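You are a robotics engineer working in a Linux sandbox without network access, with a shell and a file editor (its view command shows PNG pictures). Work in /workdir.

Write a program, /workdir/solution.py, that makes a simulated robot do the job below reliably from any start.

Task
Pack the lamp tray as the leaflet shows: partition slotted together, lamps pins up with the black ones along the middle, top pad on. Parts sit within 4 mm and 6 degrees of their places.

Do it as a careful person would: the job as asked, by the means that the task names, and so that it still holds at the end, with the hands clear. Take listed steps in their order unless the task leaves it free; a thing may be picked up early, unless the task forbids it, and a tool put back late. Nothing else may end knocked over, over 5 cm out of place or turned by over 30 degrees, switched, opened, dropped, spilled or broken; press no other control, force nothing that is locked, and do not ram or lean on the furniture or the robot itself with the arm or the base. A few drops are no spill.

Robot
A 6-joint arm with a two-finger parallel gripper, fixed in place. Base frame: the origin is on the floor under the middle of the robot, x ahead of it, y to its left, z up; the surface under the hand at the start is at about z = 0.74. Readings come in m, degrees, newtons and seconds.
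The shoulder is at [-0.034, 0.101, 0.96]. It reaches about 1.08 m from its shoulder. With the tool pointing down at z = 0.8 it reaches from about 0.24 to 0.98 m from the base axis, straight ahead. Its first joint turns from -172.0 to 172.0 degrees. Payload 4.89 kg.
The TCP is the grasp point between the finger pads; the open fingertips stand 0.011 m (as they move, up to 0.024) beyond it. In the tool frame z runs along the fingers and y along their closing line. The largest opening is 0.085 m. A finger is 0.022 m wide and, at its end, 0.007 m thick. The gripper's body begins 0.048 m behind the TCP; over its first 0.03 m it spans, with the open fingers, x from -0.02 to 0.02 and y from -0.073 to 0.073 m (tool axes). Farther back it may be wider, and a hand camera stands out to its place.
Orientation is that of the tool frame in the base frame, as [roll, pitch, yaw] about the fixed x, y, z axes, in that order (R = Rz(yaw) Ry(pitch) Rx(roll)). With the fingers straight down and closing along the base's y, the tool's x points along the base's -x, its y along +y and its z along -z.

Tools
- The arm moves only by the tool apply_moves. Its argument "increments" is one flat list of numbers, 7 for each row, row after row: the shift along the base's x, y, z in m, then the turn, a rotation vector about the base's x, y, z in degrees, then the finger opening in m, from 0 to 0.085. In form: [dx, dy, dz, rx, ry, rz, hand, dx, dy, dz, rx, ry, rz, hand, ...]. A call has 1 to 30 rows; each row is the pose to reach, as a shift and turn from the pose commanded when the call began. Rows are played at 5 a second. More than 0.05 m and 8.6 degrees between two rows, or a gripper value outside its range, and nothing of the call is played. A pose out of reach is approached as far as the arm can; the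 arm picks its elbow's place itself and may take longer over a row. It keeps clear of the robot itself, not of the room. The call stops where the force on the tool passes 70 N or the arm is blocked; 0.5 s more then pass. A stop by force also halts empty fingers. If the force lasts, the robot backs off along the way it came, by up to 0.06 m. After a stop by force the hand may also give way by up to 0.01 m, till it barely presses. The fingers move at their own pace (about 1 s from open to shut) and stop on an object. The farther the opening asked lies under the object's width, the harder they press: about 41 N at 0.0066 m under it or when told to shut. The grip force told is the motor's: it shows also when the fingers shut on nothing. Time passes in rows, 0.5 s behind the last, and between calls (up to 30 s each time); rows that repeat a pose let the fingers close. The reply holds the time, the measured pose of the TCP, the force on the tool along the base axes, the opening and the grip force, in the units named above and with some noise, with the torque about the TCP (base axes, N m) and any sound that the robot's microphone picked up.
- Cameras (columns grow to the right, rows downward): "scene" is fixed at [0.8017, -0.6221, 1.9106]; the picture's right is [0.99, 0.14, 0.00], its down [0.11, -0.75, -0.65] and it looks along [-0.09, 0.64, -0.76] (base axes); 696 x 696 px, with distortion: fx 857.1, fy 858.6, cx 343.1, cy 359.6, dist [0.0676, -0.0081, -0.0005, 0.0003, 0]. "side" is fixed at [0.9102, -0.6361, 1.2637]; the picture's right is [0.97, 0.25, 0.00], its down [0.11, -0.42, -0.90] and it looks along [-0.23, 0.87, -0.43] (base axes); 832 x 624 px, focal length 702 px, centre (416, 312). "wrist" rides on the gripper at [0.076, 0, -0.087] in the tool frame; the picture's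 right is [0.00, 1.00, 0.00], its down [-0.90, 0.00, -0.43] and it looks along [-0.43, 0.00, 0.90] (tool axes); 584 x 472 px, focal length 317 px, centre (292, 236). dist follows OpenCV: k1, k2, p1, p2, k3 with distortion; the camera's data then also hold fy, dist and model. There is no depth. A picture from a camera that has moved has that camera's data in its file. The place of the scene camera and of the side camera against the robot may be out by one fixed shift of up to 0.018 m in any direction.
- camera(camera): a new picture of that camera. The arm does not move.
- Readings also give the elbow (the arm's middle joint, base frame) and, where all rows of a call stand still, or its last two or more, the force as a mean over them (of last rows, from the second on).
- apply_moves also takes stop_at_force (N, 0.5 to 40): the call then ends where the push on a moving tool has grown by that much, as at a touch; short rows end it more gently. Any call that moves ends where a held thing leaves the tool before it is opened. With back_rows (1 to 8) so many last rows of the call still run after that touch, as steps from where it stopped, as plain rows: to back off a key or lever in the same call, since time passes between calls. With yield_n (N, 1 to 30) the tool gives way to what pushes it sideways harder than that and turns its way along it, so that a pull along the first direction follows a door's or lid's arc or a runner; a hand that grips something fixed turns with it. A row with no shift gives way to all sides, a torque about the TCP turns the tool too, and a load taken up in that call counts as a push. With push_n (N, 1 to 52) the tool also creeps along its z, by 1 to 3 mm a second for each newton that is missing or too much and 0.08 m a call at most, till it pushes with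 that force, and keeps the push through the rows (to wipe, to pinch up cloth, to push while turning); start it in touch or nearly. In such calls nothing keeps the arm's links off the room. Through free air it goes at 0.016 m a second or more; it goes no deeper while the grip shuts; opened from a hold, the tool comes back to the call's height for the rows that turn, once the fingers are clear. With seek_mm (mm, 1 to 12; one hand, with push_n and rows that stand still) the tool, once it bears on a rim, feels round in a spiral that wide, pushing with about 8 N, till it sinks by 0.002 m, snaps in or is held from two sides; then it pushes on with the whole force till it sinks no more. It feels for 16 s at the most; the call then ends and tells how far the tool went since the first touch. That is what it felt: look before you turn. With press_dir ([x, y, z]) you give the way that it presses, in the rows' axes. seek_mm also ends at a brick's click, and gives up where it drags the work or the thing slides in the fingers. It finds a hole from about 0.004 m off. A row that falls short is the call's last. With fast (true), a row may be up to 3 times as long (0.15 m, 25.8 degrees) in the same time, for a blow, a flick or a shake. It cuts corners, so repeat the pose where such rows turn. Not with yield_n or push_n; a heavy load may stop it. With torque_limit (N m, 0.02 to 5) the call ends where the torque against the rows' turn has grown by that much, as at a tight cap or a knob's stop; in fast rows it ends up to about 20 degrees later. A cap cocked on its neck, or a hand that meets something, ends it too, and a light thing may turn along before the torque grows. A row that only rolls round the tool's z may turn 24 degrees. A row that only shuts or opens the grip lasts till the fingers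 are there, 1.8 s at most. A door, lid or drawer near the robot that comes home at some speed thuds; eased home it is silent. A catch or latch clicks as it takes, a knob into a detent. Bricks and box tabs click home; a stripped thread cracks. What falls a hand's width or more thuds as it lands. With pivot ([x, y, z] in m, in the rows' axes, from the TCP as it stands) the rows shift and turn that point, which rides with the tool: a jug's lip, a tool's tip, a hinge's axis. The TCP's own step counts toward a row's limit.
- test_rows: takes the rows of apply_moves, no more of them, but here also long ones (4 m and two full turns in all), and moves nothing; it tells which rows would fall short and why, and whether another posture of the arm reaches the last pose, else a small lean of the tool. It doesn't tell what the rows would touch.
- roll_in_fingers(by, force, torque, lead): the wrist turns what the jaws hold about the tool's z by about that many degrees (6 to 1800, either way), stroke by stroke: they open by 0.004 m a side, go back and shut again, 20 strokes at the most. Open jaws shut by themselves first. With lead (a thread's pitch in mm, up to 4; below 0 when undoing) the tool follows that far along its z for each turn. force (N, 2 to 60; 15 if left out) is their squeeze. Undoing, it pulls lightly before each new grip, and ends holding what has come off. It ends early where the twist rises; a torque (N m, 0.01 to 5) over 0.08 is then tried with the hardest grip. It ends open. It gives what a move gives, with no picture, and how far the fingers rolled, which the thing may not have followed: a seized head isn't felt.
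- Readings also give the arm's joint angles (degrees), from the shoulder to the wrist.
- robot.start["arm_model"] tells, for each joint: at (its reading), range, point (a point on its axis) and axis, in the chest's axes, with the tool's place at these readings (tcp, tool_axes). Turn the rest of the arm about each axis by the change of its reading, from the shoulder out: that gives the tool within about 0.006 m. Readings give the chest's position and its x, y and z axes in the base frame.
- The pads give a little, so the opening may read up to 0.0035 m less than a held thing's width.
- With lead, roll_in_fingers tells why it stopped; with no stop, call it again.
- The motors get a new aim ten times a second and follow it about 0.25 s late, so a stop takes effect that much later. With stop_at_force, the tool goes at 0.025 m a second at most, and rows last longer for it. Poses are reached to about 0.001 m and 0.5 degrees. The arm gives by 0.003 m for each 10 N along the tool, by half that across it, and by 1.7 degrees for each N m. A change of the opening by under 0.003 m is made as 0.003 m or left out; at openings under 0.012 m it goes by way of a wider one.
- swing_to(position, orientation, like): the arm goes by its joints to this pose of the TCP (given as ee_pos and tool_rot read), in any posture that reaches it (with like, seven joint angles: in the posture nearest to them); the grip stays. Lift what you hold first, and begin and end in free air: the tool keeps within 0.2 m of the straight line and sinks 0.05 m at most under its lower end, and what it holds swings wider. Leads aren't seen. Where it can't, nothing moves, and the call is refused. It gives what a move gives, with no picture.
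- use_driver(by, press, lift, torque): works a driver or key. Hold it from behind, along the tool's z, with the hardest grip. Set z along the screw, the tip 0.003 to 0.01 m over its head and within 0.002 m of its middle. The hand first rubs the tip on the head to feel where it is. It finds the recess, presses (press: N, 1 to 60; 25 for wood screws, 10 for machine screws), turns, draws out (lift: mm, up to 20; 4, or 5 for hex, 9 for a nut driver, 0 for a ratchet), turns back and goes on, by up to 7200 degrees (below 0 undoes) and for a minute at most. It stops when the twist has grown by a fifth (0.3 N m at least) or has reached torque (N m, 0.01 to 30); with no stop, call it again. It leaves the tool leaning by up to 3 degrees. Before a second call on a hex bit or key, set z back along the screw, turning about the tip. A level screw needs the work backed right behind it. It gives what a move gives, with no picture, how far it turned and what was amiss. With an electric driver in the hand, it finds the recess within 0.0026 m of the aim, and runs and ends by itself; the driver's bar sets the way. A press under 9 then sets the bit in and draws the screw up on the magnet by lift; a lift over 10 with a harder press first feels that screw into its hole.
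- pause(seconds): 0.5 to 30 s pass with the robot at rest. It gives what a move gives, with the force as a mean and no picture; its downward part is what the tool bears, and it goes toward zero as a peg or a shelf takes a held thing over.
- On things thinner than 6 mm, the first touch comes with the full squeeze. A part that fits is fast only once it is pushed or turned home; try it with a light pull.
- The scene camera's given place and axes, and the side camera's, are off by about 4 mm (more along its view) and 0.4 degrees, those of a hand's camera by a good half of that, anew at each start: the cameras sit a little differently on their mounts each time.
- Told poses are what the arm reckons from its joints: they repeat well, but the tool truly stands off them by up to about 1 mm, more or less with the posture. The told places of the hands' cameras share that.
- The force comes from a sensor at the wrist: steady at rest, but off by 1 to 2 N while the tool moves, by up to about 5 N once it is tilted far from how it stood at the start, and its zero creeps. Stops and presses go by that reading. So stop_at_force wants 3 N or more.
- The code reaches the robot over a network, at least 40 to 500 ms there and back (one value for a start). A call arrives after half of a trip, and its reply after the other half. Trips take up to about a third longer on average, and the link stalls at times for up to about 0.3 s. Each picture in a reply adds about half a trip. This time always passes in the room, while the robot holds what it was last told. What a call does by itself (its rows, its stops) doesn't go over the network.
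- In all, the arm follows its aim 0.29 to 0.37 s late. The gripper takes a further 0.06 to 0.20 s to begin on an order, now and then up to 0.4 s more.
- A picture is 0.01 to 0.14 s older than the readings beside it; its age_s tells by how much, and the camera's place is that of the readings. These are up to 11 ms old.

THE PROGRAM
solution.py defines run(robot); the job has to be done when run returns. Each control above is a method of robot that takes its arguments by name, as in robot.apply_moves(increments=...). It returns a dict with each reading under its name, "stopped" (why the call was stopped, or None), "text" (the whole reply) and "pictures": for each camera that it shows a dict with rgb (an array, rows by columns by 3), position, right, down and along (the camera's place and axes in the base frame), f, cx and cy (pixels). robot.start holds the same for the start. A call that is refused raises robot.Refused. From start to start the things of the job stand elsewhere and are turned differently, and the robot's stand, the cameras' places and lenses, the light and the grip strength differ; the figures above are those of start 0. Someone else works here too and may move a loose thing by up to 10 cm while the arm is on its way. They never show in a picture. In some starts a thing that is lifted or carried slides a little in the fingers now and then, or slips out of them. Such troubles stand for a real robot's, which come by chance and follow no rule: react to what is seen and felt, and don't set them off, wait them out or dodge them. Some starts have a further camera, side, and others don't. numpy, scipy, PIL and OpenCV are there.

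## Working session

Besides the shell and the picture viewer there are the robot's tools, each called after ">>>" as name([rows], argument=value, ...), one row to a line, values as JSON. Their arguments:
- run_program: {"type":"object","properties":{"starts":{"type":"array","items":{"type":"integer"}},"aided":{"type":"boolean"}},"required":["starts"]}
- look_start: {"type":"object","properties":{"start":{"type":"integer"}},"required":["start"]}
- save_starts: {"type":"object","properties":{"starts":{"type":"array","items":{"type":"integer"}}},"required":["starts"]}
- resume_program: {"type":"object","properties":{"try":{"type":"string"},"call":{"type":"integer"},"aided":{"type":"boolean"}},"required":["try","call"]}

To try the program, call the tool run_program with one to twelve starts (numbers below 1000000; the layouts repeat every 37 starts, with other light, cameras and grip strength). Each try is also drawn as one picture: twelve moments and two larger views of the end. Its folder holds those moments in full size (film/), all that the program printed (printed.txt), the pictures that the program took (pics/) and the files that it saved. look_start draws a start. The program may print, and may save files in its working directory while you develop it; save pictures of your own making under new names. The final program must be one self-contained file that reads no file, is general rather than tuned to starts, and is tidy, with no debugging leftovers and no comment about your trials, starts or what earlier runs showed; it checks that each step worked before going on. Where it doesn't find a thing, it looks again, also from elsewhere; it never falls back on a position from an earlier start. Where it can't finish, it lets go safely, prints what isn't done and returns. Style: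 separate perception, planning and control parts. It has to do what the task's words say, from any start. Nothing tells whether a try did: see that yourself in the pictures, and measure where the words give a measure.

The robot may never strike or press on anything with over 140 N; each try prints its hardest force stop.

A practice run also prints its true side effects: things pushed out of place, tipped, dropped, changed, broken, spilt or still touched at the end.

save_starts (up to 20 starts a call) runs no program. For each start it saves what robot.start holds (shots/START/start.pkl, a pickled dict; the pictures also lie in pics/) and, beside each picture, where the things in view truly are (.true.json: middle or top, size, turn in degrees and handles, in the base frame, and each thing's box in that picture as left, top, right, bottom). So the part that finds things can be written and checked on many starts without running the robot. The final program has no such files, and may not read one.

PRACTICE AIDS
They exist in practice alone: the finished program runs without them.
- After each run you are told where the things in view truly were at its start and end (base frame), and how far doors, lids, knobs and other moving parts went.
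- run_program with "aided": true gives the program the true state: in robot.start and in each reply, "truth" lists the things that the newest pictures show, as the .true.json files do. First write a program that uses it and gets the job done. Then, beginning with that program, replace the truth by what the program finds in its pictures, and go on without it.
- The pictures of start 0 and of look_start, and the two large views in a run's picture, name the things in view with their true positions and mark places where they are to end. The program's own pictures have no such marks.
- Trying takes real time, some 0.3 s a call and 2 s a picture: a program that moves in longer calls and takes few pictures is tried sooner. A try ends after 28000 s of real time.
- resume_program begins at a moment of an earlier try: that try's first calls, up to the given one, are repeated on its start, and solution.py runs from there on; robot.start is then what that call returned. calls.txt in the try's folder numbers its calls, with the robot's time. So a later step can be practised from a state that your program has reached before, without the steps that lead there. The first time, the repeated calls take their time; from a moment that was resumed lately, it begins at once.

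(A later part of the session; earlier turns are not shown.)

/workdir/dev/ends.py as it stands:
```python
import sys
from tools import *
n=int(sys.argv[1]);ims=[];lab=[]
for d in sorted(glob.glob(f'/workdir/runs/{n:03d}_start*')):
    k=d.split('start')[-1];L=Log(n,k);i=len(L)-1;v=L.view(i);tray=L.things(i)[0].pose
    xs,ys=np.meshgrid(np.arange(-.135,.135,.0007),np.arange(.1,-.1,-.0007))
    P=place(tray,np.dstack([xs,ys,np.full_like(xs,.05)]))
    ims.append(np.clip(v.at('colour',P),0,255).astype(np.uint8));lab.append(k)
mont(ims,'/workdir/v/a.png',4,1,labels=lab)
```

>>> run_program(starts=[112,113,114,115,116,117,118,119,120,121,122,123])

```text
start 112: the program ran to its end; ended at 1035 s after 516 calls; force stops 0; side effects: none; picture: runs/026_start112/film.png
truly, at the start (base frame, m): lamp tray middle [0.701, 0.151, 0.764], turned -49.0 degrees; long partition strip middle [0.748, -0.129, 0.766], turned -41.0 degrees; long partition strip middle [0.771, -0.103, 0.766], turned -41.0 degrees; short partition strip middle [0.681, -0.206, 0.766], turned -41.0 degrees; short partition strip middle [0.704, -0.18, 0.766], turned -41.0 degrees; short partition strip middle [0.726, -0.155, 0.766], turned -41.0 degrees; white spot lamp middle [0.479, 0.231, 0.769], turned -23.0 degrees; white spot lamp middle [0.258, 0.247, 0.769], turned 122.0 degrees; white spot lamp middle [0.491, 0.02, 0.769], turned -98.0 degrees; white spot lamp middle [0.448, 0.361, 0.769], turned -73.0 degrees; black spot lamp middle [0.314, 0.19, 0.769], turned -153.0 degrees; black spot lamp middle [0.369, 0.286, 0.769], turned 27.0 degrees; black spot lamp middle [0.441, 0.095, 0.769], turned -108.0 degrees; black spot lamp middle [0.594, 0.484, 0.769], turned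 -99.0 degrees; white spot lamp middle [0.599, 0.046, 0.769], turned 71.0 degrees; white spot lamp middle [0.402, 0.441, 0.769], turned -3.0 degrees
truly, at the end (base frame, m): lamp tray middle [0.702, 0.152, 0.764], turned -49.0 degrees; long partition strip middle [0.68, 0.133, 0.762], turned -48.0 degrees; long partition strip middle [0.723, 0.17, 0.762], turned -48.0 degrees; short partition strip middle [0.739, 0.109, 0.762], turned 41.0 degrees; short partition strip middle [0.664, 0.194, 0.762], turned 41.0 degrees; short partition strip middle [0.701, 0.152, 0.762], turned 41.0 degrees; white spot lamp middle [0.801, 0.126, 0.773], turned -48.0 degrees; white spot lamp middle [0.716, 0.049, 0.773], turned 131.0 degrees; white spot lamp middle [0.725, 0.21, 0.773], turned -50.0 degrees; white spot lamp middle [0.603, 0.178, 0.773], turned -48.0 degrees; black spot lamp middle [0.758, 0.088, 0.773], turned 132.0 degrees; black spot lamp middle [0.72, 0.13, 0.773], turned -48.0 degrees; black spot lamp middle [0.645, 0.215, 0.773], turned -48.0 degrees; black spot lamp middle [0.683, 0.173, 0.773], turned -47.0 degrees; white spot lamp middle [0.688, 0.253, 0.773], turned 130.0 degrees; white spot lamp middle [0.64, 0.135, 0.773], turned -48.0 degrees
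                                                                                                                                                                                                                                                                                                                                                                                                                                                                                                                                                                                                                                                                                                                                                                                                                                                                                                                                                                                                                                                                                                                                                                                                                                                                                                                                                                                                                                                                                                                                                                                                                                                                                                                                                                                                                                                                                                                                                                                                                                                                                                                                                                                                                                                                                                                                                                                                                                        
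SUMMARY packed 18 events ['SHORT 16', 'SLIPPED black lamp 24 456', 'AGAIN black lamp', 'REGRIP white lamp', 'SHORT 7']
cpu 71.028468889 calls 516 pics 119

start 113: the program ran to its end; ended at 898 s after 441 calls; force stops 0; side effects: none; picture: runs/026_start113/film.png
truly, at the start (base frame, m): lamp tray middle [0.684, 0.153, 0.764], turned -44.0 degrees; long partition strip middle [0.848, -0.132, 0.766], turned -40.0 degrees; long partition strip middle [0.87, -0.106, 0.766], turned -40.0 degrees; short partition strip middle [0.783, -0.211, 0.766], turned -40.0 degrees; short partition strip middle [0.804, -0.184, 0.766], turned -40.0 degrees; short partition strip middle [0.826, -0.158, 0.766], turned -40.0 degrees; white spot lamp middle [0.487, 0.121, 0.769], turned 60.0 degrees; white spot lamp middle [0.279, 0.325, 0.769], turned -90.0 degrees; white spot lamp middle [0.609, -0.033, 0.769], turned 85.0 degrees; white spot lamp middle [0.388, 0.143, 0.769], turned 127.0 degrees; black spot lamp middle [0.453, 0.246, 0.769], turned -12.0 degrees; black spot lamp middle [0.335, 0.246, 0.769], turned -125.0 degrees; black spot lamp middle [0.545, 0.314, 0.769], turned 46.0 degrees; black spot lamp middle [0.555, 0.419, 0.769], turned 91.0 degrees; white spot lamp middle [0.394, 0.387, 0.769], turned -3.0 degrees; white spot lamp middle [0.637, 0.54, 0.769], turned -43.0 degrees
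truly, at the end (base frame, m): lamp tray middle [0.683, 0.153, 0.764], turned -44.0 degrees; long partition strip middle [0.663, 0.131, 0.762], turned -43.0 degrees; long partition strip middle [0.702, 0.173, 0.762], turned -43.0 degrees; short partition strip middle [0.724, 0.113, 0.762], turned 46.0 degrees; short partition strip middle [0.641, 0.191, 0.762], turned 47.0 degrees; short partition strip middle [0.683, 0.153, 0.762], turned 47.0 degrees; white spot lamp middle [0.701, 0.213, 0.773], turned 138.0 degrees; white spot lamp middle [0.705, 0.053, 0.773], turned 137.0 degrees; white spot lamp middle [0.66, 0.253, 0.773], turned 136.0 degrees; white spot lamp middle [0.743, 0.174, 0.773], turned 134.0 degrees; black spot lamp middle [0.661, 0.173, 0.773], turned -43.0 degrees; black spot lamp middle [0.744, 0.094, 0.773], turned 136.0 degrees; black spot lamp middle [0.621, 0.211, 0.773], turned -44.0 degrees; black spot lamp middle [0.704, 0.133, 0.773], turned 137.0 degrees; white spot lamp middle [0.784, 0.135, 0.773], turned -44.0 degrees; white spot lamp middle [0.664, 0.092, 0.773], turned -47.0 degrees
                                                                                                                                                                                                                                                                                                                                                                                                                                                                                                                                                                                                                                                                                                                                                                                                                                                                                                                                                                                                                                                                                                                                                                                                                                                                                                            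                                                                                                                                                                                                                                                                                                                                                                                                                                                                                                                                                                                                                                                                                                                                                                                                                                                                                                                                                                                                                                                                                                                                                                                                     
SUMMARY packed 18 events ['SHORT 6', 'SHORT 5']
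cpu 35.38723367 calls 441 pics 98

start 114: the program ran to its end; ended at 944 s after 430 calls; force stops 0; side effects: none; picture: runs/026_start114/film.png
truly, at the start (base frame, m): lamp tray middle [0.736, 0.07, 0.764], turned -46.0 degrees; long partition strip middle [0.907, -0.184, 0.766], turned -43.0 degrees; long partition strip middle [0.93, -0.159, 0.766], turned -43.0 degrees; short partition strip middle [0.838, -0.259, 0.766], turned -43.0 degrees; short partition strip middle [0.861, -0.234, 0.766], turned -43.0 degrees; short partition strip middle [0.884, -0.209, 0.766], turned -43.0 degrees; white spot lamp middle [0.5, 0.182, 0.769], turned -55.0 degrees; white spot lamp middle [0.336, 0.233, 0.769], turned -180.0 degrees; white spot lamp middle [0.799, 0.236, 0.769], turned -3.0 degrees; white spot lamp middle [0.648, 0.471, 0.769], turned 150.0 degrees; black spot lamp middle [0.44, 0.108, 0.769], turned -83.0 degrees; black spot lamp middle [0.595, -0.028, 0.769], turned 173.0 degrees; black spot lamp middle [0.628, 0.279, 0.769], turned 39.0 degrees; black spot lamp middle [0.594, 0.398, 0.769], turned -60.0 degrees; white spot lamp middle [0.41, 0.3, 0.769], turned -140.0 degrees; white spot lamp middle [0.59, 0.201, 0.769], turned 34.0 degrees
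truly, at the end (base frame, m): lamp tray middle [0.736, 0.07, 0.764], turned -46.0 degrees; long partition strip middle [0.715, 0.05, 0.762], turned -46.0 degrees; long partition strip middle [0.756, 0.09, 0.762], turned -46.0 degrees; short partition strip middle [0.775, 0.029, 0.762], turned 44.0 degrees; short partition strip middle [0.696, 0.111, 0.762], turned 45.0 degrees; short partition strip middle [0.735, 0.07, 0.762], turned 44.0 degrees; white spot lamp middle [0.796, 0.089, 0.773], turned -47.0 degrees; white spot lamp middle [0.754, -0.031, 0.773], turned 135.0 degrees; white spot lamp middle [0.717, 0.17, 0.773], turned -43.0 degrees; white spot lamp middle [0.715, 0.01, 0.773], turned 134.0 degrees; black spot lamp middle [0.755, 0.049, 0.773], turned -46.0 degrees; black spot lamp middle [0.675, 0.133, 0.773], turned 135.0 degrees; black spot lamp middle [0.716, 0.09, 0.773], turned -46.0 degrees; black spot lamp middle [0.795, 0.009, 0.773], turned -47.0 degrees; white spot lamp middle [0.674, 0.051, 0.773], turned 134.0 degrees; white spot lamp middle [0.757, 0.13, 0.773], turned -43.0 degrees
                                                                                                                                                                                                                                                                                                                                                                                                                                                                                                                                                                                                                                                                                                                                                                                                                                                                                                                                                                                                                                                                                                                                                                                                                                                                                                                  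                                                                                                                                                                                                                                                                                                                                                                                                                                                                                                                                                                                                                                                                                                                                                                                                                                                                                                                                                                                                                                                                                                                                                                                                         
SUMMARY packed 18 events ['SHORT 4']
cpu 35.176939048 calls 430 pics 97

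start 115: the program ran to its end; ended at 907 s after 464 calls; force stops 0; side effects: none; picture: runs/026_start115/film.png
truly, at the start (base frame, m): lamp tray middle [0.793, 0.196, 0.764], turned -47.0 degrees; long partition strip middle [0.938, -0.084, 0.766], turned -52.0 degrees; long partition strip middle [0.964, -0.063, 0.766], turned -52.0 degrees; short partition strip middle [0.857, -0.147, 0.766], turned -52.0 degrees; short partition strip middle [0.884, -0.126, 0.766], turned -52.0 degrees; short partition strip middle [0.911, -0.105, 0.766], turned -52.0 degrees; white spot lamp middle [0.778, -0.03, 0.769], turned -173.0 degrees; white spot lamp middle [0.372, 0.328, 0.769], turned -12.0 degrees; white spot lamp middle [0.552, 0.345, 0.769], turned 157.0 degrees; white spot lamp middle [0.63, 0.31, 0.769], turned 35.0 degrees; black spot lamp middle [0.619, 0.156, 0.769], turned 9.0 degrees; black spot lamp middle [0.445, 0.273, 0.769], turned 17.0 degrees; black spot lamp middle [0.503, 0.18, 0.769], turned -98.0 degrees; black spot lamp middle [0.707, 0.666, 0.769], turned -20.0 degrees; white spot lamp middle [0.668, 0.403, 0.769], turned 76.0 degrees; white spot lamp middle [0.716, 0.553, 0.769], turned 85.0 degrees
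truly, at the end (base frame, m): lamp tray middle [0.793, 0.196, 0.764], turned -47.0 degrees; long partition strip middle [0.773, 0.178, 0.762], turned -47.0 degrees; long partition strip middle [0.814, 0.217, 0.762], turned -47.0 degrees; short partition strip middle [0.832, 0.156, 0.762], turned 43.0 degrees; short partition strip middle [0.754, 0.239, 0.762], turned 43.0 degrees; short partition strip middle [0.793, 0.197, 0.762], turned 43.0 degrees; white spot lamp middle [0.808, 0.096, 0.773], turned 134.0 degrees; white spot lamp middle [0.771, 0.137, 0.773], turned -47.0 degrees; white spot lamp middle [0.854, 0.215, 0.773], turned 132.0 degrees; white spot lamp middle [0.893, 0.172, 0.773], turned -47.0 degrees; black spot lamp middle [0.735, 0.259, 0.773], turned -47.0 degrees; black spot lamp middle [0.812, 0.176, 0.773], turned -46.0 degrees; black spot lamp middle [0.774, 0.217, 0.773], turned -47.0 degrees; black spot lamp middle [0.85, 0.134, 0.773], turned -46.0 degrees; white spot lamp middle [0.777, 0.297, 0.773], turned 132.0 degrees; white spot lamp middle [0.693, 0.22, 0.773], turned 133.0 degrees
                                                                                                                                                                                                                                                                                                                                                                                                                                                                                                                                                                                                                                                                                                                                                                                                                                                                                                                                                                                                                                                                                                                                                                                                                                                                                                             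                                                                                                                                                                                                                                                                                                                                                                                                                                                                                                                                                                                                                                                                                                                                                                                                                                                                                                                                                                                                                                                                                                                                                                                                             
SUMMARY packed 18 events ['SHORT 6']
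cpu 55.168680719 calls 464 pics 113

start 116: the program ran to its end; ended at 899 s after 448 calls; force stops 0; side effects: none; picture: runs/026_start116/film.png
truly, at the start (base frame, m): lamp tray middle [0.732, 0.21, 0.764], turned -49.0 degrees; long partition strip middle [0.877, -0.04, 0.766], turned -33.0 degrees; long partition strip middle [0.895, -0.011, 0.766], turned -33.0 degrees; short partition strip middle [0.822, -0.126, 0.766], turned -33.0 degrees; short partition strip middle [0.84, -0.097, 0.766], turned -33.0 degrees; short partition strip middle [0.858, -0.068, 0.766], turned -33.0 degrees; white spot lamp middle [0.477, 0.205, 0.769], turned 18.0 degrees; white spot lamp middle [0.524, 0.277, 0.769], turned -123.0 degrees; white spot lamp middle [0.651, 0.076, 0.769], turned -110.0 degrees; white spot lamp middle [0.538, 0.437, 0.769], turned -63.0 degrees; black spot lamp middle [0.578, 0.334, 0.769], turned 155.0 degrees; black spot lamp middle [0.411, 0.308, 0.769], turned -19.0 degrees; black spot lamp middle [0.763, 0.383, 0.769], turned 135.0 degrees; black spot lamp middle [0.36, 0.395, 0.769], turned -46.0 degrees; white spot lamp middle [0.457, 0.408, 0.769], turned 135.0 degrees; white spot lamp middle [0.618, 0.505, 0.769], turned -159.0 degrees
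truly, at the end (base frame, m): lamp tray middle [0.731, 0.21, 0.764], turned -49.0 degrees; long partition strip middle [0.71, 0.191, 0.762], turned -49.0 degrees; long partition strip middle [0.753, 0.228, 0.762], turned -49.0 degrees; short partition strip middle [0.769, 0.167, 0.762], turned 41.0 degrees; short partition strip middle [0.694, 0.253, 0.762], turned 41.0 degrees; short partition strip middle [0.731, 0.209, 0.762], turned 41.0 degrees; white spot lamp middle [0.792, 0.226, 0.773], turned -49.0 degrees; white spot lamp middle [0.756, 0.269, 0.773], turned -49.0 degrees; white spot lamp middle [0.717, 0.311, 0.773], turned -48.0 degrees; white spot lamp middle [0.831, 0.183, 0.773], turned -52.0 degrees; black spot lamp middle [0.712, 0.231, 0.773], turned 130.0 degrees; black spot lamp middle [0.75, 0.188, 0.773], turned -50.0 degrees; black spot lamp middle [0.674, 0.274, 0.773], turned 131.0 degrees; black spot lamp middle [0.787, 0.145, 0.773], turned -49.0 degrees; white spot lamp middle [0.707, 0.151, 0.773], turned 130.0 degrees; white spot lamp middle [0.669, 0.193, 0.773], turned 132.0 degrees
                                                                                                                                                                                                                                                                                                                                                                                                                                                                                                                                                                                                                                                                                                                                                                                                                                                                                                                                                                                                                                                                                                                                                                                                                                                                                                              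                                                                                                                                                                                                                                                                                                                                                                                                                                                                                                                                                                                                                                                                                                                                                                                                                                                                                                                                                                                                                                                                                                                                                           
SUMMARY packed 18 events ['SHORT 6', 'SLIPPED black lamp 24 141', 'AGAIN black lamp']
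cpu 43.374384283 calls 448 pics 103

start 117: the program ran to its end; ended at 881 s after 451 calls; force stops 0; side effects: none; picture: runs/026_start117/film.png
truly, at the start (base frame, m): lamp tray middle [0.675, 0.081, 0.764], turned -32.0 degrees; long partition strip middle [0.936, -0.127, 0.766], turned -49.0 degrees; long partition strip middle [0.962, -0.105, 0.766], turned -49.0 degrees; short partition strip middle [0.86, -0.194, 0.766], turned -49.0 degrees; short partition strip middle [0.885, -0.172, 0.766], turned -49.0 degrees; short partition strip middle [0.911, -0.15, 0.766], turned -49.0 degrees; white spot lamp middle [0.442, 0.194, 0.769], turned -7.0 degrees; white spot lamp middle [0.381, 0.259, 0.769], turned -167.0 degrees; white spot lamp middle [0.551, 0.218, 0.769], turned -135.0 degrees; white spot lamp middle [0.633, 0.386, 0.769], turned -165.0 degrees; black spot lamp middle [0.42, 0.365, 0.769], turned -30.0 degrees; black spot lamp middle [0.577, 0.328, 0.769], turned -51.0 degrees; black spot lamp middle [0.734, 0.543, 0.769], turned -102.0 degrees; black spot lamp middle [0.693, 0.301, 0.769], turned -136.0 degrees; white spot lamp middle [0.479, 0.289, 0.769], turned 161.0 degrees; white spot lamp middle [0.477, 0.423, 0.769], turned -153.0 degrees
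truly, at the end (base frame, m): lamp tray middle [0.675, 0.08, 0.764], turned -31.0 degrees; long partition strip middle [0.661, 0.054, 0.762], turned -31.0 degrees; long partition strip middle [0.69, 0.103, 0.762], turned -31.0 degrees; short partition strip middle [0.724, 0.049, 0.762], turned 59.0 degrees; short partition strip middle [0.627, 0.109, 0.762], turned 58.0 degrees; short partition strip middle [0.675, 0.079, 0.762], turned 59.0 degrees; white spot lamp middle [0.729, 0.114, 0.773], turned -30.0 degrees; white spot lamp middle [0.621, 0.046, 0.773], turned 149.0 degrees; white spot lamp middle [0.681, 0.142, 0.773], turned 148.0 degrees; white spot lamp middle [0.778, 0.084, 0.773], turned 149.0 degrees; black spot lamp middle [0.699, 0.064, 0.773], turned -32.0 degrees; black spot lamp middle [0.651, 0.094, 0.773], turned -32.0 degrees; black spot lamp middle [0.749, 0.035, 0.773], turned -31.0 degrees; black spot lamp middle [0.602, 0.124, 0.773], turned 149.0 degrees; white spot lamp middle [0.572, 0.075, 0.773], turned 148.0 degrees; white spot lamp middle [0.67, 0.016, 0.773], turned 150.0 degrees
                                                                                                                                                                                                                                                                                                                                                                                                                                                                                                                                                                                                                                                                                                                                                                                                                                                                                                                                                                                                                                                                                                                                                                                                                                                                                                              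                                                                                                                                                                                                                                                                                                                                                                                                                                                                                                                                                                                                                                                                                                                                                                                                                                                                                                                                                                                                                                                                                                                                                                          
SUMMARY packed 18 events ['GONE white lamp', 'AGAIN white lamp']
cpu 39.110015606999994 calls 451 pics 109

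start 118: the program ran to its end; ended at 1062 s after 450 calls; force stops 0; side effects: none; picture: runs/026_start118/film.png
truly, at the start (base frame, m): lamp tray middle [0.716, 0.105, 0.764], turned -44.0 degrees; long partition strip middle [0.859, -0.172, 0.766], turned -43.0 degrees; long partition strip middle [0.883, -0.147, 0.766], turned -43.0 degrees; short partition strip middle [0.79, -0.246, 0.766], turned -43.0 degrees; short partition strip middle [0.813, -0.221, 0.766], turned -43.0 degrees; short partition strip middle [0.836, -0.196, 0.766], turned -43.0 degrees; white spot lamp middle [0.619, -0.059, 0.769], turned 88.0 degrees; white spot lamp middle [0.296, 0.293, 0.769], turned 95.0 degrees; white spot lamp middle [0.628, 0.267, 0.769], turned -163.0 degrees; white spot lamp middle [0.742, 0.474, 0.769], turned -50.0 degrees; black spot lamp middle [0.519, 0.237, 0.769], turned 62.0 degrees; black spot lamp middle [0.379, 0.254, 0.769], turned 0.0 degrees; black spot lamp middle [0.541, 0.064, 0.769], turned 118.0 degrees; black spot lamp middle [0.869, 0.178, 0.769], turned 26.0 degrees; white spot lamp middle [0.42, 0.167, 0.769], turned -114.0 degrees; white spot lamp middle [0.493, 0.379, 0.769], turned -141.0 degrees
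truly, at the end (base frame, m): lamp tray middle [0.716, 0.103, 0.764], turned -44.0 degrees; long partition strip middle [0.696, 0.083, 0.762], turned -44.0 degrees; long partition strip middle [0.736, 0.124, 0.762], turned -44.0 degrees; short partition strip middle [0.757, 0.063, 0.762], turned 46.0 degrees; short partition strip middle [0.676, 0.143, 0.762], turned 46.0 degrees; short partition strip middle [0.716, 0.103, 0.762], turned 46.0 degrees; white spot lamp middle [0.694, 0.203, 0.773], turned 135.0 degrees; white spot lamp middle [0.737, 0.003, 0.773], turned -44.0 degrees; white spot lamp middle [0.736, 0.163, 0.773], turned 137.0 degrees; white spot lamp middle [0.818, 0.083, 0.773], turned -44.0 degrees; black spot lamp middle [0.736, 0.083, 0.773], turned -44.0 degrees; black spot lamp middle [0.778, 0.043, 0.773], turned -43.0 degrees; black spot lamp middle [0.696, 0.123, 0.773], turned 136.0 degrees; black spot lamp middle [0.654, 0.162, 0.773], turned -43.0 degrees; white spot lamp middle [0.615, 0.121, 0.773], turned -44.0 degrees; white spot lamp middle [0.655, 0.082, 0.773], turned 137.0 degrees
                                                                                                                                                                                                                                                                                                                                                                                                                                                                                                                                                                                                                                                                                                                                                                                                                                                                                                                                                                                                                                                                                                                                                                                                                                                                                                           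                                                                                                                                                                                                                                                                                                                                                                                                                                                                                                                                                                                                                                                                                                                                                                                                                                                                                                                                                                                                                                                                                                                                                                                                                        
SUMMARY packed 18 events []
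cpu 34.233040021 calls 450 pics 105

start 119: the program ran to its end; ended at 942 s after 473 calls; force stops 0; side effects: none; picture: runs/026_start119/film.png
truly, at the start (base frame, m): lamp tray middle [0.707, 0.198, 0.764], turned -45.0 degrees; long partition strip middle [0.839, -0.088, 0.766], turned -51.0 degrees; long partition strip middle [0.866, -0.067, 0.766], turned -51.0 degrees; short partition strip middle [0.76, -0.152, 0.766], turned -51.0 degrees; short partition strip middle [0.786, -0.131, 0.766], turned -51.0 degrees; short partition strip middle [0.813, -0.11, 0.766], turned -51.0 degrees; white spot lamp middle [0.657, 0.036, 0.769], turned -163.0 degrees; white spot lamp middle [0.478, 0.341, 0.769], turned 5.0 degrees; white spot lamp middle [0.546, 0.16, 0.769], turned -111.0 degrees; white spot lamp middle [0.609, 0.416, 0.769], turned -172.0 degrees; black spot lamp middle [0.518, 0.076, 0.769], turned -143.0 degrees; black spot lamp middle [0.362, 0.363, 0.769], turned 16.0 degrees; black spot lamp middle [0.654, 0.567, 0.769], turned -105.0 degrees; black spot lamp middle [0.834, 0.292, 0.769], turned -96.0 degrees; white spot lamp middle [0.491, 0.229, 0.769], turned 176.0 degrees; white spot lamp middle [0.517, 0.506, 0.769], turned 41.0 degrees
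truly, at the end (base frame, m): lamp tray middle [0.707, 0.198, 0.764], turned -45.0 degrees; long partition strip middle [0.687, 0.177, 0.762], turned -45.0 degrees; long partition strip middle [0.726, 0.218, 0.762], turned -45.0 degrees; short partition strip middle [0.747, 0.158, 0.762], turned 46.0 degrees; short partition strip middle [0.666, 0.237, 0.762], turned 46.0 degrees; short partition strip middle [0.706, 0.197, 0.762], turned 45.0 degrees; white spot lamp middle [0.686, 0.298, 0.773], turned 136.0 degrees; white spot lamp middle [0.607, 0.217, 0.773], turned -45.0 degrees; white spot lamp middle [0.727, 0.258, 0.773], turned -45.0 degrees; white spot lamp middle [0.646, 0.177, 0.773], turned 136.0 degrees; black spot lamp middle [0.685, 0.218, 0.773], turned 135.0 degrees; black spot lamp middle [0.726, 0.177, 0.773], turned -45.0 degrees; black spot lamp middle [0.767, 0.137, 0.773], turned 133.0 degrees; black spot lamp middle [0.645, 0.258, 0.773], turned -47.0 degrees; white spot lamp middle [0.808, 0.177, 0.773], turned 135.0 degrees; white spot lamp middle [0.687, 0.137, 0.773], turned -44.0 degrees
                                                                                                                                                                                                                                                                                                                                                                                                                                                                                                                                                                                                                                                                                                                                                                                                                                                                                                                                                                                                                                                                                                                                                                                                                                                                                                           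                                                                                                                                                                                                                                                                                                                                                                                                                                                                                                                                                                                                                                                                                                                                                                                                                                                                                                                                                                                                                                                                           
SUMMARY packed 18 events ['SHORT 3', 'SHORT 3', 'SHORT 5', 'SHORT 3', 'SLIPPED white lamp 171 276', 'AGAIN white lamp', 'SLIPPED white lamp 56 204', 'AGAIN white lamp']
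cpu 49.745359326 calls 473 pics 110

start 120: the program ran to its end; ended at 1066 s after 448 calls; force stops 0; side effects: none; picture: runs/026_start120/film.png
truly, at the start (base frame, m): lamp tray middle [0.625, 0.126, 0.764], turned -44.0 degrees; long partition strip middle [0.748, -0.135, 0.766], turned -39.0 degrees; long partition strip middle [0.77, -0.108, 0.766], turned -39.0 degrees; short partition strip middle [0.684, -0.214, 0.766], turned -39.0 degrees; short partition strip middle [0.706, -0.188, 0.766], turned -39.0 degrees; short partition strip middle [0.727, -0.161, 0.766], turned -39.0 degrees; white spot lamp middle [0.398, 0.116, 0.769], turned 115.0 degrees; white spot lamp middle [0.241, 0.267, 0.769], turned 91.0 degrees; white spot lamp middle [0.372, 0.248, 0.769], turned 43.0 degrees; white spot lamp middle [0.44, 0.331, 0.769], turned -138.0 degrees; black spot lamp middle [0.287, 0.192, 0.769], turned -122.0 degrees; black spot lamp middle [0.359, 0.373, 0.769], turned -3.0 degrees; black spot lamp middle [0.731, 0.231, 0.769], turned 81.0 degrees; black spot lamp middle [0.525, 0.29, 0.769], turned 85.0 degrees; white spot lamp middle [0.45, 0.049, 0.769], turned 5.0 degrees; white spot lamp middle [0.437, 0.209, 0.769], turned -27.0 degrees
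truly, at the end (base frame, m): lamp tray middle [0.624, 0.126, 0.764], turned -45.0 degrees; long partition strip middle [0.604, 0.106, 0.762], turned -44.0 degrees; long partition strip middle [0.644, 0.147, 0.762], turned -44.0 degrees; short partition strip middle [0.665, 0.087, 0.762], turned 45.0 degrees; short partition strip middle [0.583, 0.166, 0.762], turned 46.0 degrees; short partition strip middle [0.624, 0.126, 0.762], turned 46.0 degrees; white spot lamp middle [0.724, 0.107, 0.773], turned 136.0 degrees; white spot lamp middle [0.645, 0.025, 0.773], turned -45.0 degrees; white spot lamp middle [0.563, 0.105, 0.773], turned -45.0 degrees; white spot lamp middle [0.523, 0.145, 0.773], turned 135.0 degrees; black spot lamp middle [0.685, 0.067, 0.773], turned 135.0 degrees; black spot lamp middle [0.644, 0.106, 0.773], turned -45.0 degrees; black spot lamp middle [0.563, 0.186, 0.773], turned 135.0 degrees; black spot lamp middle [0.604, 0.146, 0.773], turned 136.0 degrees; white spot lamp middle [0.603, 0.227, 0.773], turned -44.0 degrees; white spot lamp middle [0.643, 0.186, 0.773], turned -44.0 degrees
                                                                                                                                                                                                                                                                                                                                                                                                                                                                                                                                                                                                                                                                                                                                                                                                                                                                                                                                                                                                                                                                                                                                                                                                                                                                                                           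                                                                                                                                                                                                                                                                                                                                                                                                                                                                                                                                                                                                                                                                                                                                                                                                                                                                                                                                                                                                                                                                                                                                                                                                                  
SUMMARY packed 18 events []
cpu 36.417874446000006 calls 448 pics 101

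start 121: the program ran to its end; ended at 849 s after 451 calls; force stops 0; side effects: none; picture: runs/026_start121/film.png
truly, at the start (base frame, m): lamp tray middle [0.619, 0.191, 0.764], turned -45.0 degrees; long partition strip middle [0.82, -0.097, 0.766], turned -45.0 degrees; long partition strip middle [0.845, -0.073, 0.766], turned -45.0 degrees; short partition strip middle [0.748, -0.168, 0.766], turned -45.0 degrees; short partition strip middle [0.772, -0.145, 0.766], turned -45.0 degrees; short partition strip middle [0.796, -0.121, 0.766], turned -45.0 degrees; white spot lamp middle [0.534, 0.036, 0.769], turned 148.0 degrees; white spot lamp middle [0.487, 0.095, 0.769], turned -37.0 degrees; white spot lamp middle [0.487, 0.325, 0.769], turned -137.0 degrees; white spot lamp middle [0.401, 0.302, 0.769], turned -125.0 degrees; black spot lamp middle [0.332, 0.249, 0.769], turned -81.0 degrees; black spot lamp middle [0.318, 0.408, 0.769], turned 13.0 degrees; black spot lamp middle [0.425, 0.163, 0.769], turned -166.0 degrees; black spot lamp middle [0.572, 0.54, 0.769], turned 124.0 degrees; white spot lamp middle [0.263, 0.314, 0.769], turned 23.0 degrees; white spot lamp middle [0.501, 0.477, 0.769], turned -160.0 degrees
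truly, at the end (base frame, m): lamp tray middle [0.618, 0.19, 0.764], turned -46.0 degrees; long partition strip middle [0.598, 0.17, 0.762], turned -45.0 degrees; long partition strip middle [0.638, 0.21, 0.762], turned -46.0 degrees; short partition strip middle [0.658, 0.149, 0.762], turned 45.0 degrees; short partition strip middle [0.578, 0.231, 0.762], turned 45.0 degrees; short partition strip middle [0.618, 0.19, 0.762], turned 44.0 degrees; white spot lamp middle [0.638, 0.251, 0.773], turned 138.0 degrees; white spot lamp middle [0.599, 0.292, 0.773], turned -46.0 degrees; white spot lamp middle [0.678, 0.209, 0.773], turned 134.0 degrees; white spot lamp middle [0.718, 0.169, 0.773], turned 135.0 degrees; black spot lamp middle [0.598, 0.21, 0.773], turned -45.0 degrees; black spot lamp middle [0.637, 0.17, 0.773], turned -45.0 degrees; black spot lamp middle [0.558, 0.252, 0.773], turned 136.0 degrees; black spot lamp middle [0.678, 0.128, 0.773], turned 134.0 degrees; white spot lamp middle [0.558, 0.172, 0.773], turned -45.0 degrees; white spot lamp middle [0.517, 0.211, 0.773], turned 135.0 degrees
                                                                                                                                                                                                                                                                                                                                                                                                                                                                                                                                                                                                                                                                                                                                                                                                                                                                                                                                                                                                                                                                                                                                                                                                                                                                                                                 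                                                                                                                                                                                                                                                                                                                                                                                                                                                                                                                                                                                                                                                                                                                                                                                                                                                                                                                                                                                                                                                                                                                                                                                     
SUMMARY packed 18 events ['SHORT 5', 'DOUBT white lamp']
cpu 35.367711738 calls 451 pics 105

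start 122: the program ran to its end; ended at 886 s after 438 calls; force stops 0; side effects: none; picture: runs/026_start122/film.png
truly, at the start (base frame, m): lamp tray middle [0.705, 0.263, 0.764], turned -43.0 degrees; long partition strip middle [0.846, 0.009, 0.766], turned -51.0 degrees; long partition strip middle [0.872, 0.03, 0.766], turned -51.0 degrees; short partition strip middle [0.766, -0.055, 0.766], turned -51.0 degrees; short partition strip middle [0.793, -0.034, 0.766], turned -51.0 degrees; short partition strip middle [0.819, -0.012, 0.766], turned -51.0 degrees; white spot lamp middle [0.608, 0.115, 0.769], turned -72.0 degrees; white spot lamp middle [0.4, 0.38, 0.769], turned -133.0 degrees; white spot lamp middle [0.812, 0.37, 0.769], turned 9.0 degrees; white spot lamp middle [0.56, 0.18, 0.769], turned -54.0 degrees; black spot lamp middle [0.458, 0.284, 0.769], turned -33.0 degrees; black spot lamp middle [0.321, 0.404, 0.769], turned -40.0 degrees; black spot lamp middle [0.572, 0.373, 0.769], turned 60.0 degrees; black spot lamp middle [0.642, 0.564, 0.769], turned 127.0 degrees; white spot lamp middle [0.464, 0.433, 0.769], turned 137.0 degrees; white spot lamp middle [0.455, 0.533, 0.769], turned -174.0 degrees
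truly, at the end (base frame, m): lamp tray middle [0.705, 0.262, 0.764], turned -42.0 degrees; long partition strip middle [0.685, 0.241, 0.762], turned -42.0 degrees; long partition strip middle [0.724, 0.283, 0.762], turned -42.0 degrees; short partition strip middle [0.747, 0.223, 0.762], turned 48.0 degrees; short partition strip middle [0.663, 0.3, 0.762], turned 48.0 degrees; short partition strip middle [0.705, 0.262, 0.762], turned 48.0 degrees; white spot lamp middle [0.722, 0.324, 0.773], turned -42.0 degrees; white spot lamp middle [0.645, 0.238, 0.773], turned 138.0 degrees; white spot lamp middle [0.729, 0.162, 0.773], turned -41.0 degrees; white spot lamp middle [0.68, 0.362, 0.773], turned -44.0 degrees; black spot lamp middle [0.683, 0.281, 0.773], turned -43.0 degrees; black spot lamp middle [0.768, 0.204, 0.773], turned -42.0 degrees; black spot lamp middle [0.642, 0.32, 0.773], turned -43.0 degrees; black spot lamp middle [0.725, 0.241, 0.773], turned 137.0 degrees; white spot lamp middle [0.603, 0.276, 0.773], turned 136.0 degrees; white spot lamp middle [0.688, 0.201, 0.773], turned 138.0 degrees
                                                                                                                                                                                                                                                                                                                                                                                                                                                                                                                                                                                                                                                                                                                                                                                                                                                                                                                                                                                                                                                                                                                                                                                                                                                                                                               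                                                                                                                                                                                                                                                                                                                                                                                                                                                                                                                                                                                                                                                                                                                                                                                                                                                                                                                                                                                                                                                                                                                                                                                                                    
SUMMARY packed 18 events []
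cpu 34.823540101 calls 438 pics 100

start 123: the program ran to its end; ended at 1222 s after 538 calls; force stops 0; side effects: none; picture: runs/026_start123/film.png
truly, at the start (base frame, m): lamp tray middle [0.742, 0.233, 0.764], turned -45.0 degrees; long partition strip middle [0.868, -0.022, 0.766], turned -47.0 degrees; long partition strip middle [0.893, 0.001, 0.766], turned -47.0 degrees; short partition strip middle [0.792, -0.091, 0.766], turned -47.0 degrees; short partition strip middle [0.817, -0.068, 0.766], turned -47.0 degrees; short partition strip middle [0.843, -0.045, 0.766], turned -47.0 degrees; white spot lamp middle [0.517, 0.226, 0.769], turned 57.0 degrees; white spot lamp middle [0.301, 0.354, 0.769], turned -12.0 degrees; white spot lamp middle [0.613, 0.16, 0.769], turned 88.0 degrees; white spot lamp middle [0.546, 0.419, 0.769], turned -85.0 degrees; black spot lamp middle [0.46, 0.316, 0.769], turned -47.0 degrees; black spot lamp middle [0.406, 0.436, 0.769], turned -19.0 degrees; black spot lamp middle [0.583, 0.329, 0.769], turned -21.0 degrees; black spot lamp middle [0.613, 0.483, 0.769], turned 103.0 degrees; white spot lamp middle [0.665, 0.411, 0.769], turned 44.0 degrees; white spot lamp middle [0.539, 0.562, 0.769], turned -164.0 degrees
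truly, at the end (base frame, m): lamp tray middle [0.742, 0.233, 0.764], turned -45.0 degrees; long partition strip middle [0.722, 0.214, 0.762], turned -45.0 degrees; long partition strip middle [0.763, 0.253, 0.762], turned -45.0 degrees; short partition strip middle [0.783, 0.193, 0.762], turned 42.0 degrees; short partition strip middle [0.702, 0.274, 0.762], turned 44.0 degrees; short partition strip middle [0.742, 0.233, 0.762], turned 43.0 degrees; white spot lamp middle [0.844, 0.212, 0.773], turned -43.0 degrees; white spot lamp middle [0.762, 0.133, 0.773], turned -43.0 degrees; white spot lamp middle [0.721, 0.334, 0.773], turned 136.0 degrees; white spot lamp middle [0.642, 0.253, 0.773], turned -44.0 degrees; black spot lamp middle [0.762, 0.213, 0.773], turned -45.0 degrees; black spot lamp middle [0.803, 0.172, 0.773], turned -46.0 degrees; black spot lamp middle [0.681, 0.294, 0.773], turned -46.0 degrees; black spot lamp middle [0.723, 0.253, 0.773], turned 135.0 degrees; white spot lamp middle [0.762, 0.295, 0.773], turned -44.0 degrees; white spot lamp middle [0.722, 0.173, 0.773], turned 136.0 degrees
                                                                                                                                                                                                                                                                                                                                                                                                                                                                                                                                                                                                                                                                                                                                                                                                                                                                                                                                                                                                                                                                                                                                                                                                                                                                                                           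                                                                                                                                                                                                                                                                                                                                                                                                                                                                                                                                                                                                                                                                                                                                                                                                                                                                                                                                                                                                                                                                  
SUMMARY packed 18 events ['REGRIP white lamp', 'SLIPPED black lamp 78 128', 'AGAIN black lamp', 'SLIPPED white lamp 515 67', 'RESCUE white lamp 44 764', 'AGAIN white lamp']
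cpu 73.79047515399999 calls 538 pics 123
```

```bash
cd /workdir; grep -h "packed top pad" runs/026_*/printed.txt; cd dev && python3 ends.py 26
```

```text
    packed top pad [-0.1 -0.1 -0.7 | -0.3 0.1 0.3] 0.9959
    packed top pad [-0.2 -0.5 -0.4 | -0.3 0.1 0.3] 1.0000
    packed top pad [-0.1 -0.2 -0.6 | -0.3 0.1 0.2] 1.0000
    packed top pad [-0.1 -0.0 -0.7 | -0.3 0.0 0.5] 1.0000
    packed top pad [0.5 -0.3 -0.6 | -0.3 0.1 0.1] 1.0000
    packed top pad [-0.1 -0.9 -0.4 | -0.3 0.1 0.3] 1.0000
    packed top pad [0.8 0.1 -0.6 | -0.5 0.2 -0.2] 1.0000
    packed top pad [0.6 0.3 -0.6 | -0.3 0.1 0.3] 1.0000
    packed top pad [-0.6 -0.1 -0.8 | -0.4 0.2 0.1] 1.0000
    packed top pad [-0.1 0.2 -0.6 | -0.2 0.1 0.0] 1.0000
    packed top pad [0.2 -0.2 -0.6 | -0.3 0.0 0.2] 1.0000
    packed top pad [-1.1 -0.3 -1.0 | -0.1 -0.1 -0.3] 1.0000
```

View /workdir/v/a.png

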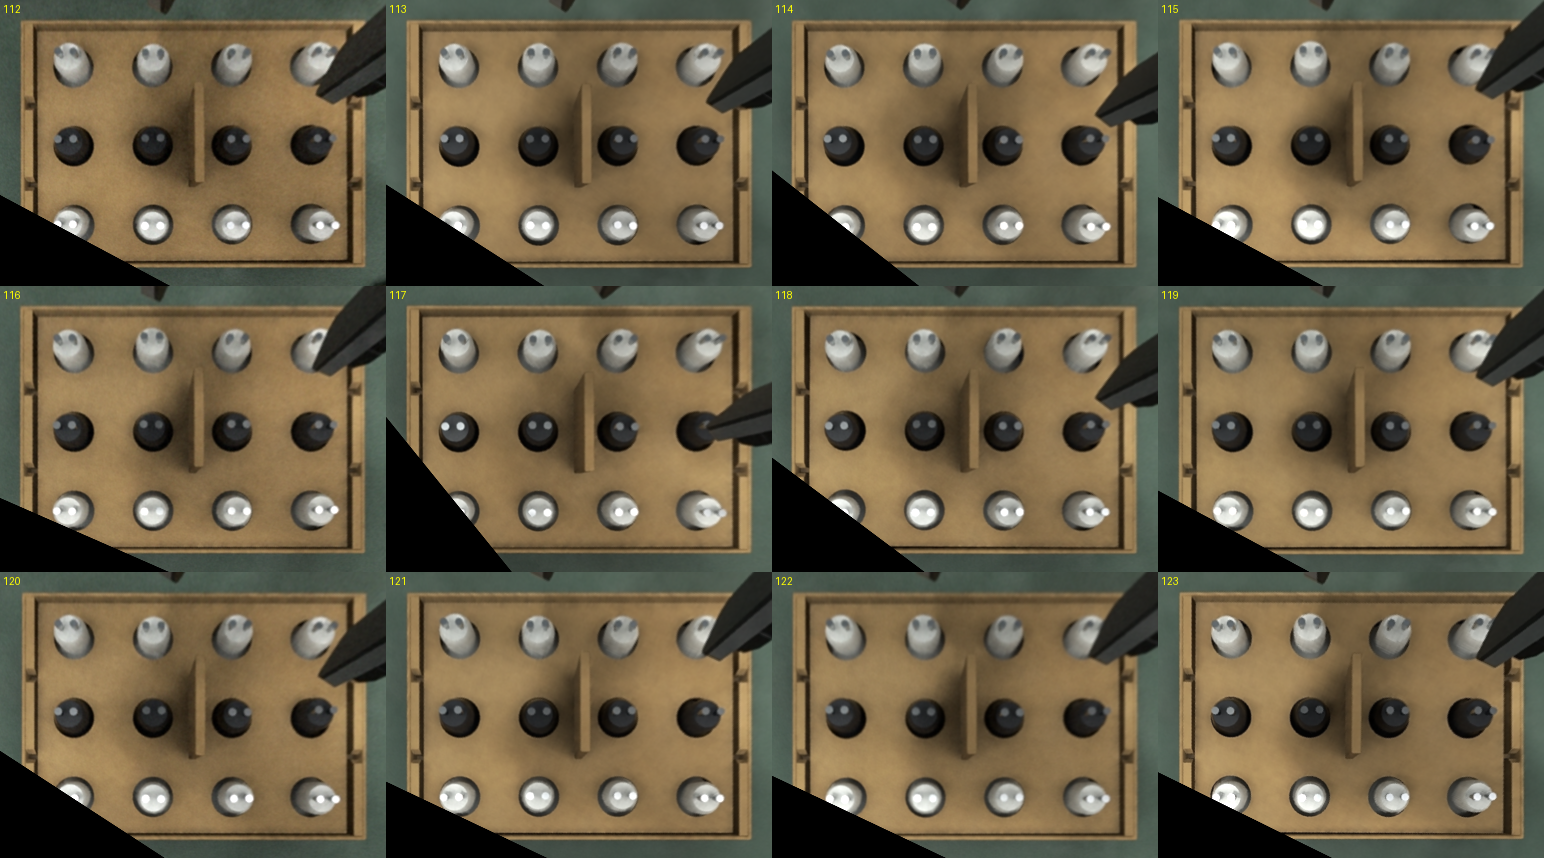

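>>> run_program(starts=[124,125,126,127,128,129,130,131,132,133,134,135])

```text
start 124: the program ran to its end; ended at 978 s after 456 calls; force stops 0; side effects: none; picture: runs/027_start124/film.png
truly, at the start (base frame, m): lamp tray middle [0.826, 0.175, 0.764], turned -34.0 degrees; long partition strip middle [0.963, -0.112, 0.766], turned -40.0 degrees; long partition strip middle [0.985, -0.086, 0.766], turned -40.0 degrees; short partition strip middle [0.898, -0.191, 0.766], turned -40.0 degrees; short partition strip middle [0.92, -0.165, 0.766], turned -40.0 degrees; short partition strip middle [0.942, -0.139, 0.766], turned -40.0 degrees; white spot lamp middle [0.752, -0.009, 0.769], turned 85.0 degrees; white spot lamp middle [0.421, 0.289, 0.769], turned -177.0 degrees; white spot lamp middle [0.605, 0.077, 0.769], turned 72.0 degrees; white spot lamp middle [0.636, 0.534, 0.769], turned 83.0 degrees; black spot lamp middle [0.582, 0.178, 0.769], turned -37.0 degrees; black spot lamp middle [0.52, 0.38, 0.769], turned 20.0 degrees; black spot lamp middle [0.673, 0.285, 0.769], turned 56.0 degrees; black spot lamp middle [0.535, 0.279, 0.769], turned 138.0 degrees; white spot lamp middle [0.501, 0.217, 0.769], turned 135.0 degrees; white spot lamp middle [0.625, 0.401, 0.769], turned 74.0 degrees
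truly, at the end (base frame, m): lamp tray middle [0.826, 0.175, 0.764], turned -34.0 degrees; long partition strip middle [0.809, 0.152, 0.762], turned -34.0 degrees; long partition strip middle [0.841, 0.199, 0.762], turned -34.0 degrees; short partition strip middle [0.872, 0.143, 0.762], turned 56.0 degrees; short partition strip middle [0.778, 0.207, 0.762], turned 56.0 degrees; short partition strip middle [0.825, 0.175, 0.762], turned 56.0 degrees; white spot lamp middle [0.928, 0.174, 0.773], turned 147.0 degrees; white spot lamp middle [0.864, 0.08, 0.773], turned 148.0 degrees; white spot lamp middle [0.834, 0.239, 0.773], turned 145.0 degrees; white spot lamp middle [0.816, 0.113, 0.773], turned -34.0 degrees; black spot lamp middle [0.801, 0.192, 0.773], turned -34.0 degrees; black spot lamp middle [0.895, 0.127, 0.773], turned -34.0 degrees; black spot lamp middle [0.755, 0.224, 0.773], turned -36.0 degrees; black spot lamp middle [0.849, 0.159, 0.773], turned 145.0 degrees; white spot lamp middle [0.771, 0.144, 0.773], turned 145.0 degrees; white spot lamp middle [0.881, 0.207, 0.773], turned -34.0 degrees
                                                                                                                                                                                                                                                                                                                                                                                                                                                                                                                                                                                                                                                                                                                                                                                                                                                                                                                                                                                                                                                                                                                                                                                                                                                                                                            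                                                                                                                                                                                                                                                                                                                                                                                                                                                                                                                                                                                                                                                                                                                                                                                                                                                                                                                                                                                                                                                                                                                                                                                
SUMMARY packed 18 events ['NOPICK white lamp', 'AGAIN white lamp']
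cpu 44.925129773 calls 456 pics 102

start 125: the program ran to its end; ended at 982 s after 475 calls; force stops 0; side effects: none; picture: runs/027_start125/film.png
truly, at the start (base frame, m): lamp tray middle [0.591, 0.013, 0.764], turned 56.0 degrees; long partition strip middle [0.768, -0.154, 0.766], turned -48.0 degrees; long partition strip middle [0.793, -0.131, 0.766], turned -48.0 degrees; short partition strip middle [0.693, -0.223, 0.766], turned -48.0 degrees; short partition strip middle [0.718, -0.2, 0.766], turned -48.0 degrees; short partition strip middle [0.743, -0.177, 0.766], turned -48.0 degrees; white spot lamp middle [0.409, 0.084, 0.769], turned 153.0 degrees; white spot lamp middle [0.467, 0.16, 0.769], turned 126.0 degrees; white spot lamp middle [0.751, 0.152, 0.769], turned 108.0 degrees; white spot lamp middle [0.623, 0.543, 0.769], turned 113.0 degrees; black spot lamp middle [0.329, 0.21, 0.769], turned 178.0 degrees; black spot lamp middle [0.329, 0.351, 0.769], turned -71.0 degrees; black spot lamp middle [0.469, 0.372, 0.769], turned -76.0 degrees; black spot lamp middle [0.669, 0.217, 0.769], turned 93.0 degrees; white spot lamp middle [0.399, 0.421, 0.769], turned 46.0 degrees; white spot lamp middle [0.563, 0.253, 0.769], turned -153.0 degrees
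truly, at the end (base frame, m): lamp tray middle [0.592, 0.012, 0.764], turned 56.0 degrees; long partition strip middle [0.568, 0.029, 0.762], turned 56.0 degrees; long partition strip middle [0.615, -0.003, 0.762], turned 56.0 degrees; short partition strip middle [0.56, -0.034, 0.762], turned -34.0 degrees; short partition strip middle [0.623, 0.06, 0.762], turned -33.0 degrees; short partition strip middle [0.592, 0.013, 0.762], turned -34.0 degrees; white spot lamp middle [0.623, -0.042, 0.773], turned 57.0 degrees; white spot lamp middle [0.655, 0.004, 0.773], turned 56.0 degrees; white spot lamp middle [0.687, 0.051, 0.773], turned 56.0 degrees; white spot lamp middle [0.498, -0.027, 0.773], turned 57.0 degrees; black spot lamp middle [0.607, 0.036, 0.773], turned 57.0 degrees; black spot lamp middle [0.543, -0.059, 0.773], turned -124.0 degrees; black spot lamp middle [0.575, -0.012, 0.773], turned -125.0 degrees; black spot lamp middle [0.639, 0.083, 0.773], turned 56.0 degrees; white spot lamp middle [0.528, 0.02, 0.773], turned 57.0 degrees; white spot lamp middle [0.592, 0.115, 0.773], turned -124.0 degrees
                                                                                                                                                                                                                                                                                                                                                                                                                                                                                                                                                                                                                                                                                                                                                                                                                                                                                                                                                                                                                                                                                                                                                                                                                                                                                                            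                                                                                                                                                                                                                                                                                                                                                                                                                                                                                                                                                                                                                                                                                                                                                                                                                                                                                                                                                                                                                                                                                                                                                                              
SUMMARY packed 18 events ['REGRIP white lamp', 'SHORT 4', 'SHORT 5']
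cpu 36.519008016 calls 475 pics 105

start 126: the program ran to its end; ended at 955 s after 426 calls; force stops 0; side effects: none; picture: runs/027_start126/film.png
truly, at the start (base frame, m): lamp tray middle [0.785, 0.163, 0.764], turned -42.0 degrees; long partition strip middle [0.889, -0.107, 0.766], turned -53.0 degrees; long partition strip middle [0.916, -0.086, 0.766], turned -53.0 degrees; short partition strip middle [0.808, -0.168, 0.766], turned -53.0 degrees; short partition strip middle [0.835, -0.147, 0.766], turned -53.0 degrees; short partition strip middle [0.862, -0.127, 0.766], turned -53.0 degrees; white spot lamp middle [0.564, 0.109, 0.769], turned -107.0 degrees; white spot lamp middle [0.375, 0.332, 0.769], turned 48.0 degrees; white spot lamp middle [0.709, -0.016, 0.769], turned 41.0 degrees; white spot lamp middle [0.647, 0.393, 0.769], turned -35.0 degrees; black spot lamp middle [0.645, 0.049, 0.769], turned -57.0 degrees; black spot lamp middle [0.46, 0.399, 0.769], turned -15.0 degrees; black spot lamp middle [0.448, 0.188, 0.769], turned -114.0 degrees; black spot lamp middle [0.63, 0.291, 0.769], turned -1.0 degrees; white spot lamp middle [0.511, 0.314, 0.769], turned 136.0 degrees; white spot lamp middle [0.406, 0.263, 0.769], turned -145.0 degrees
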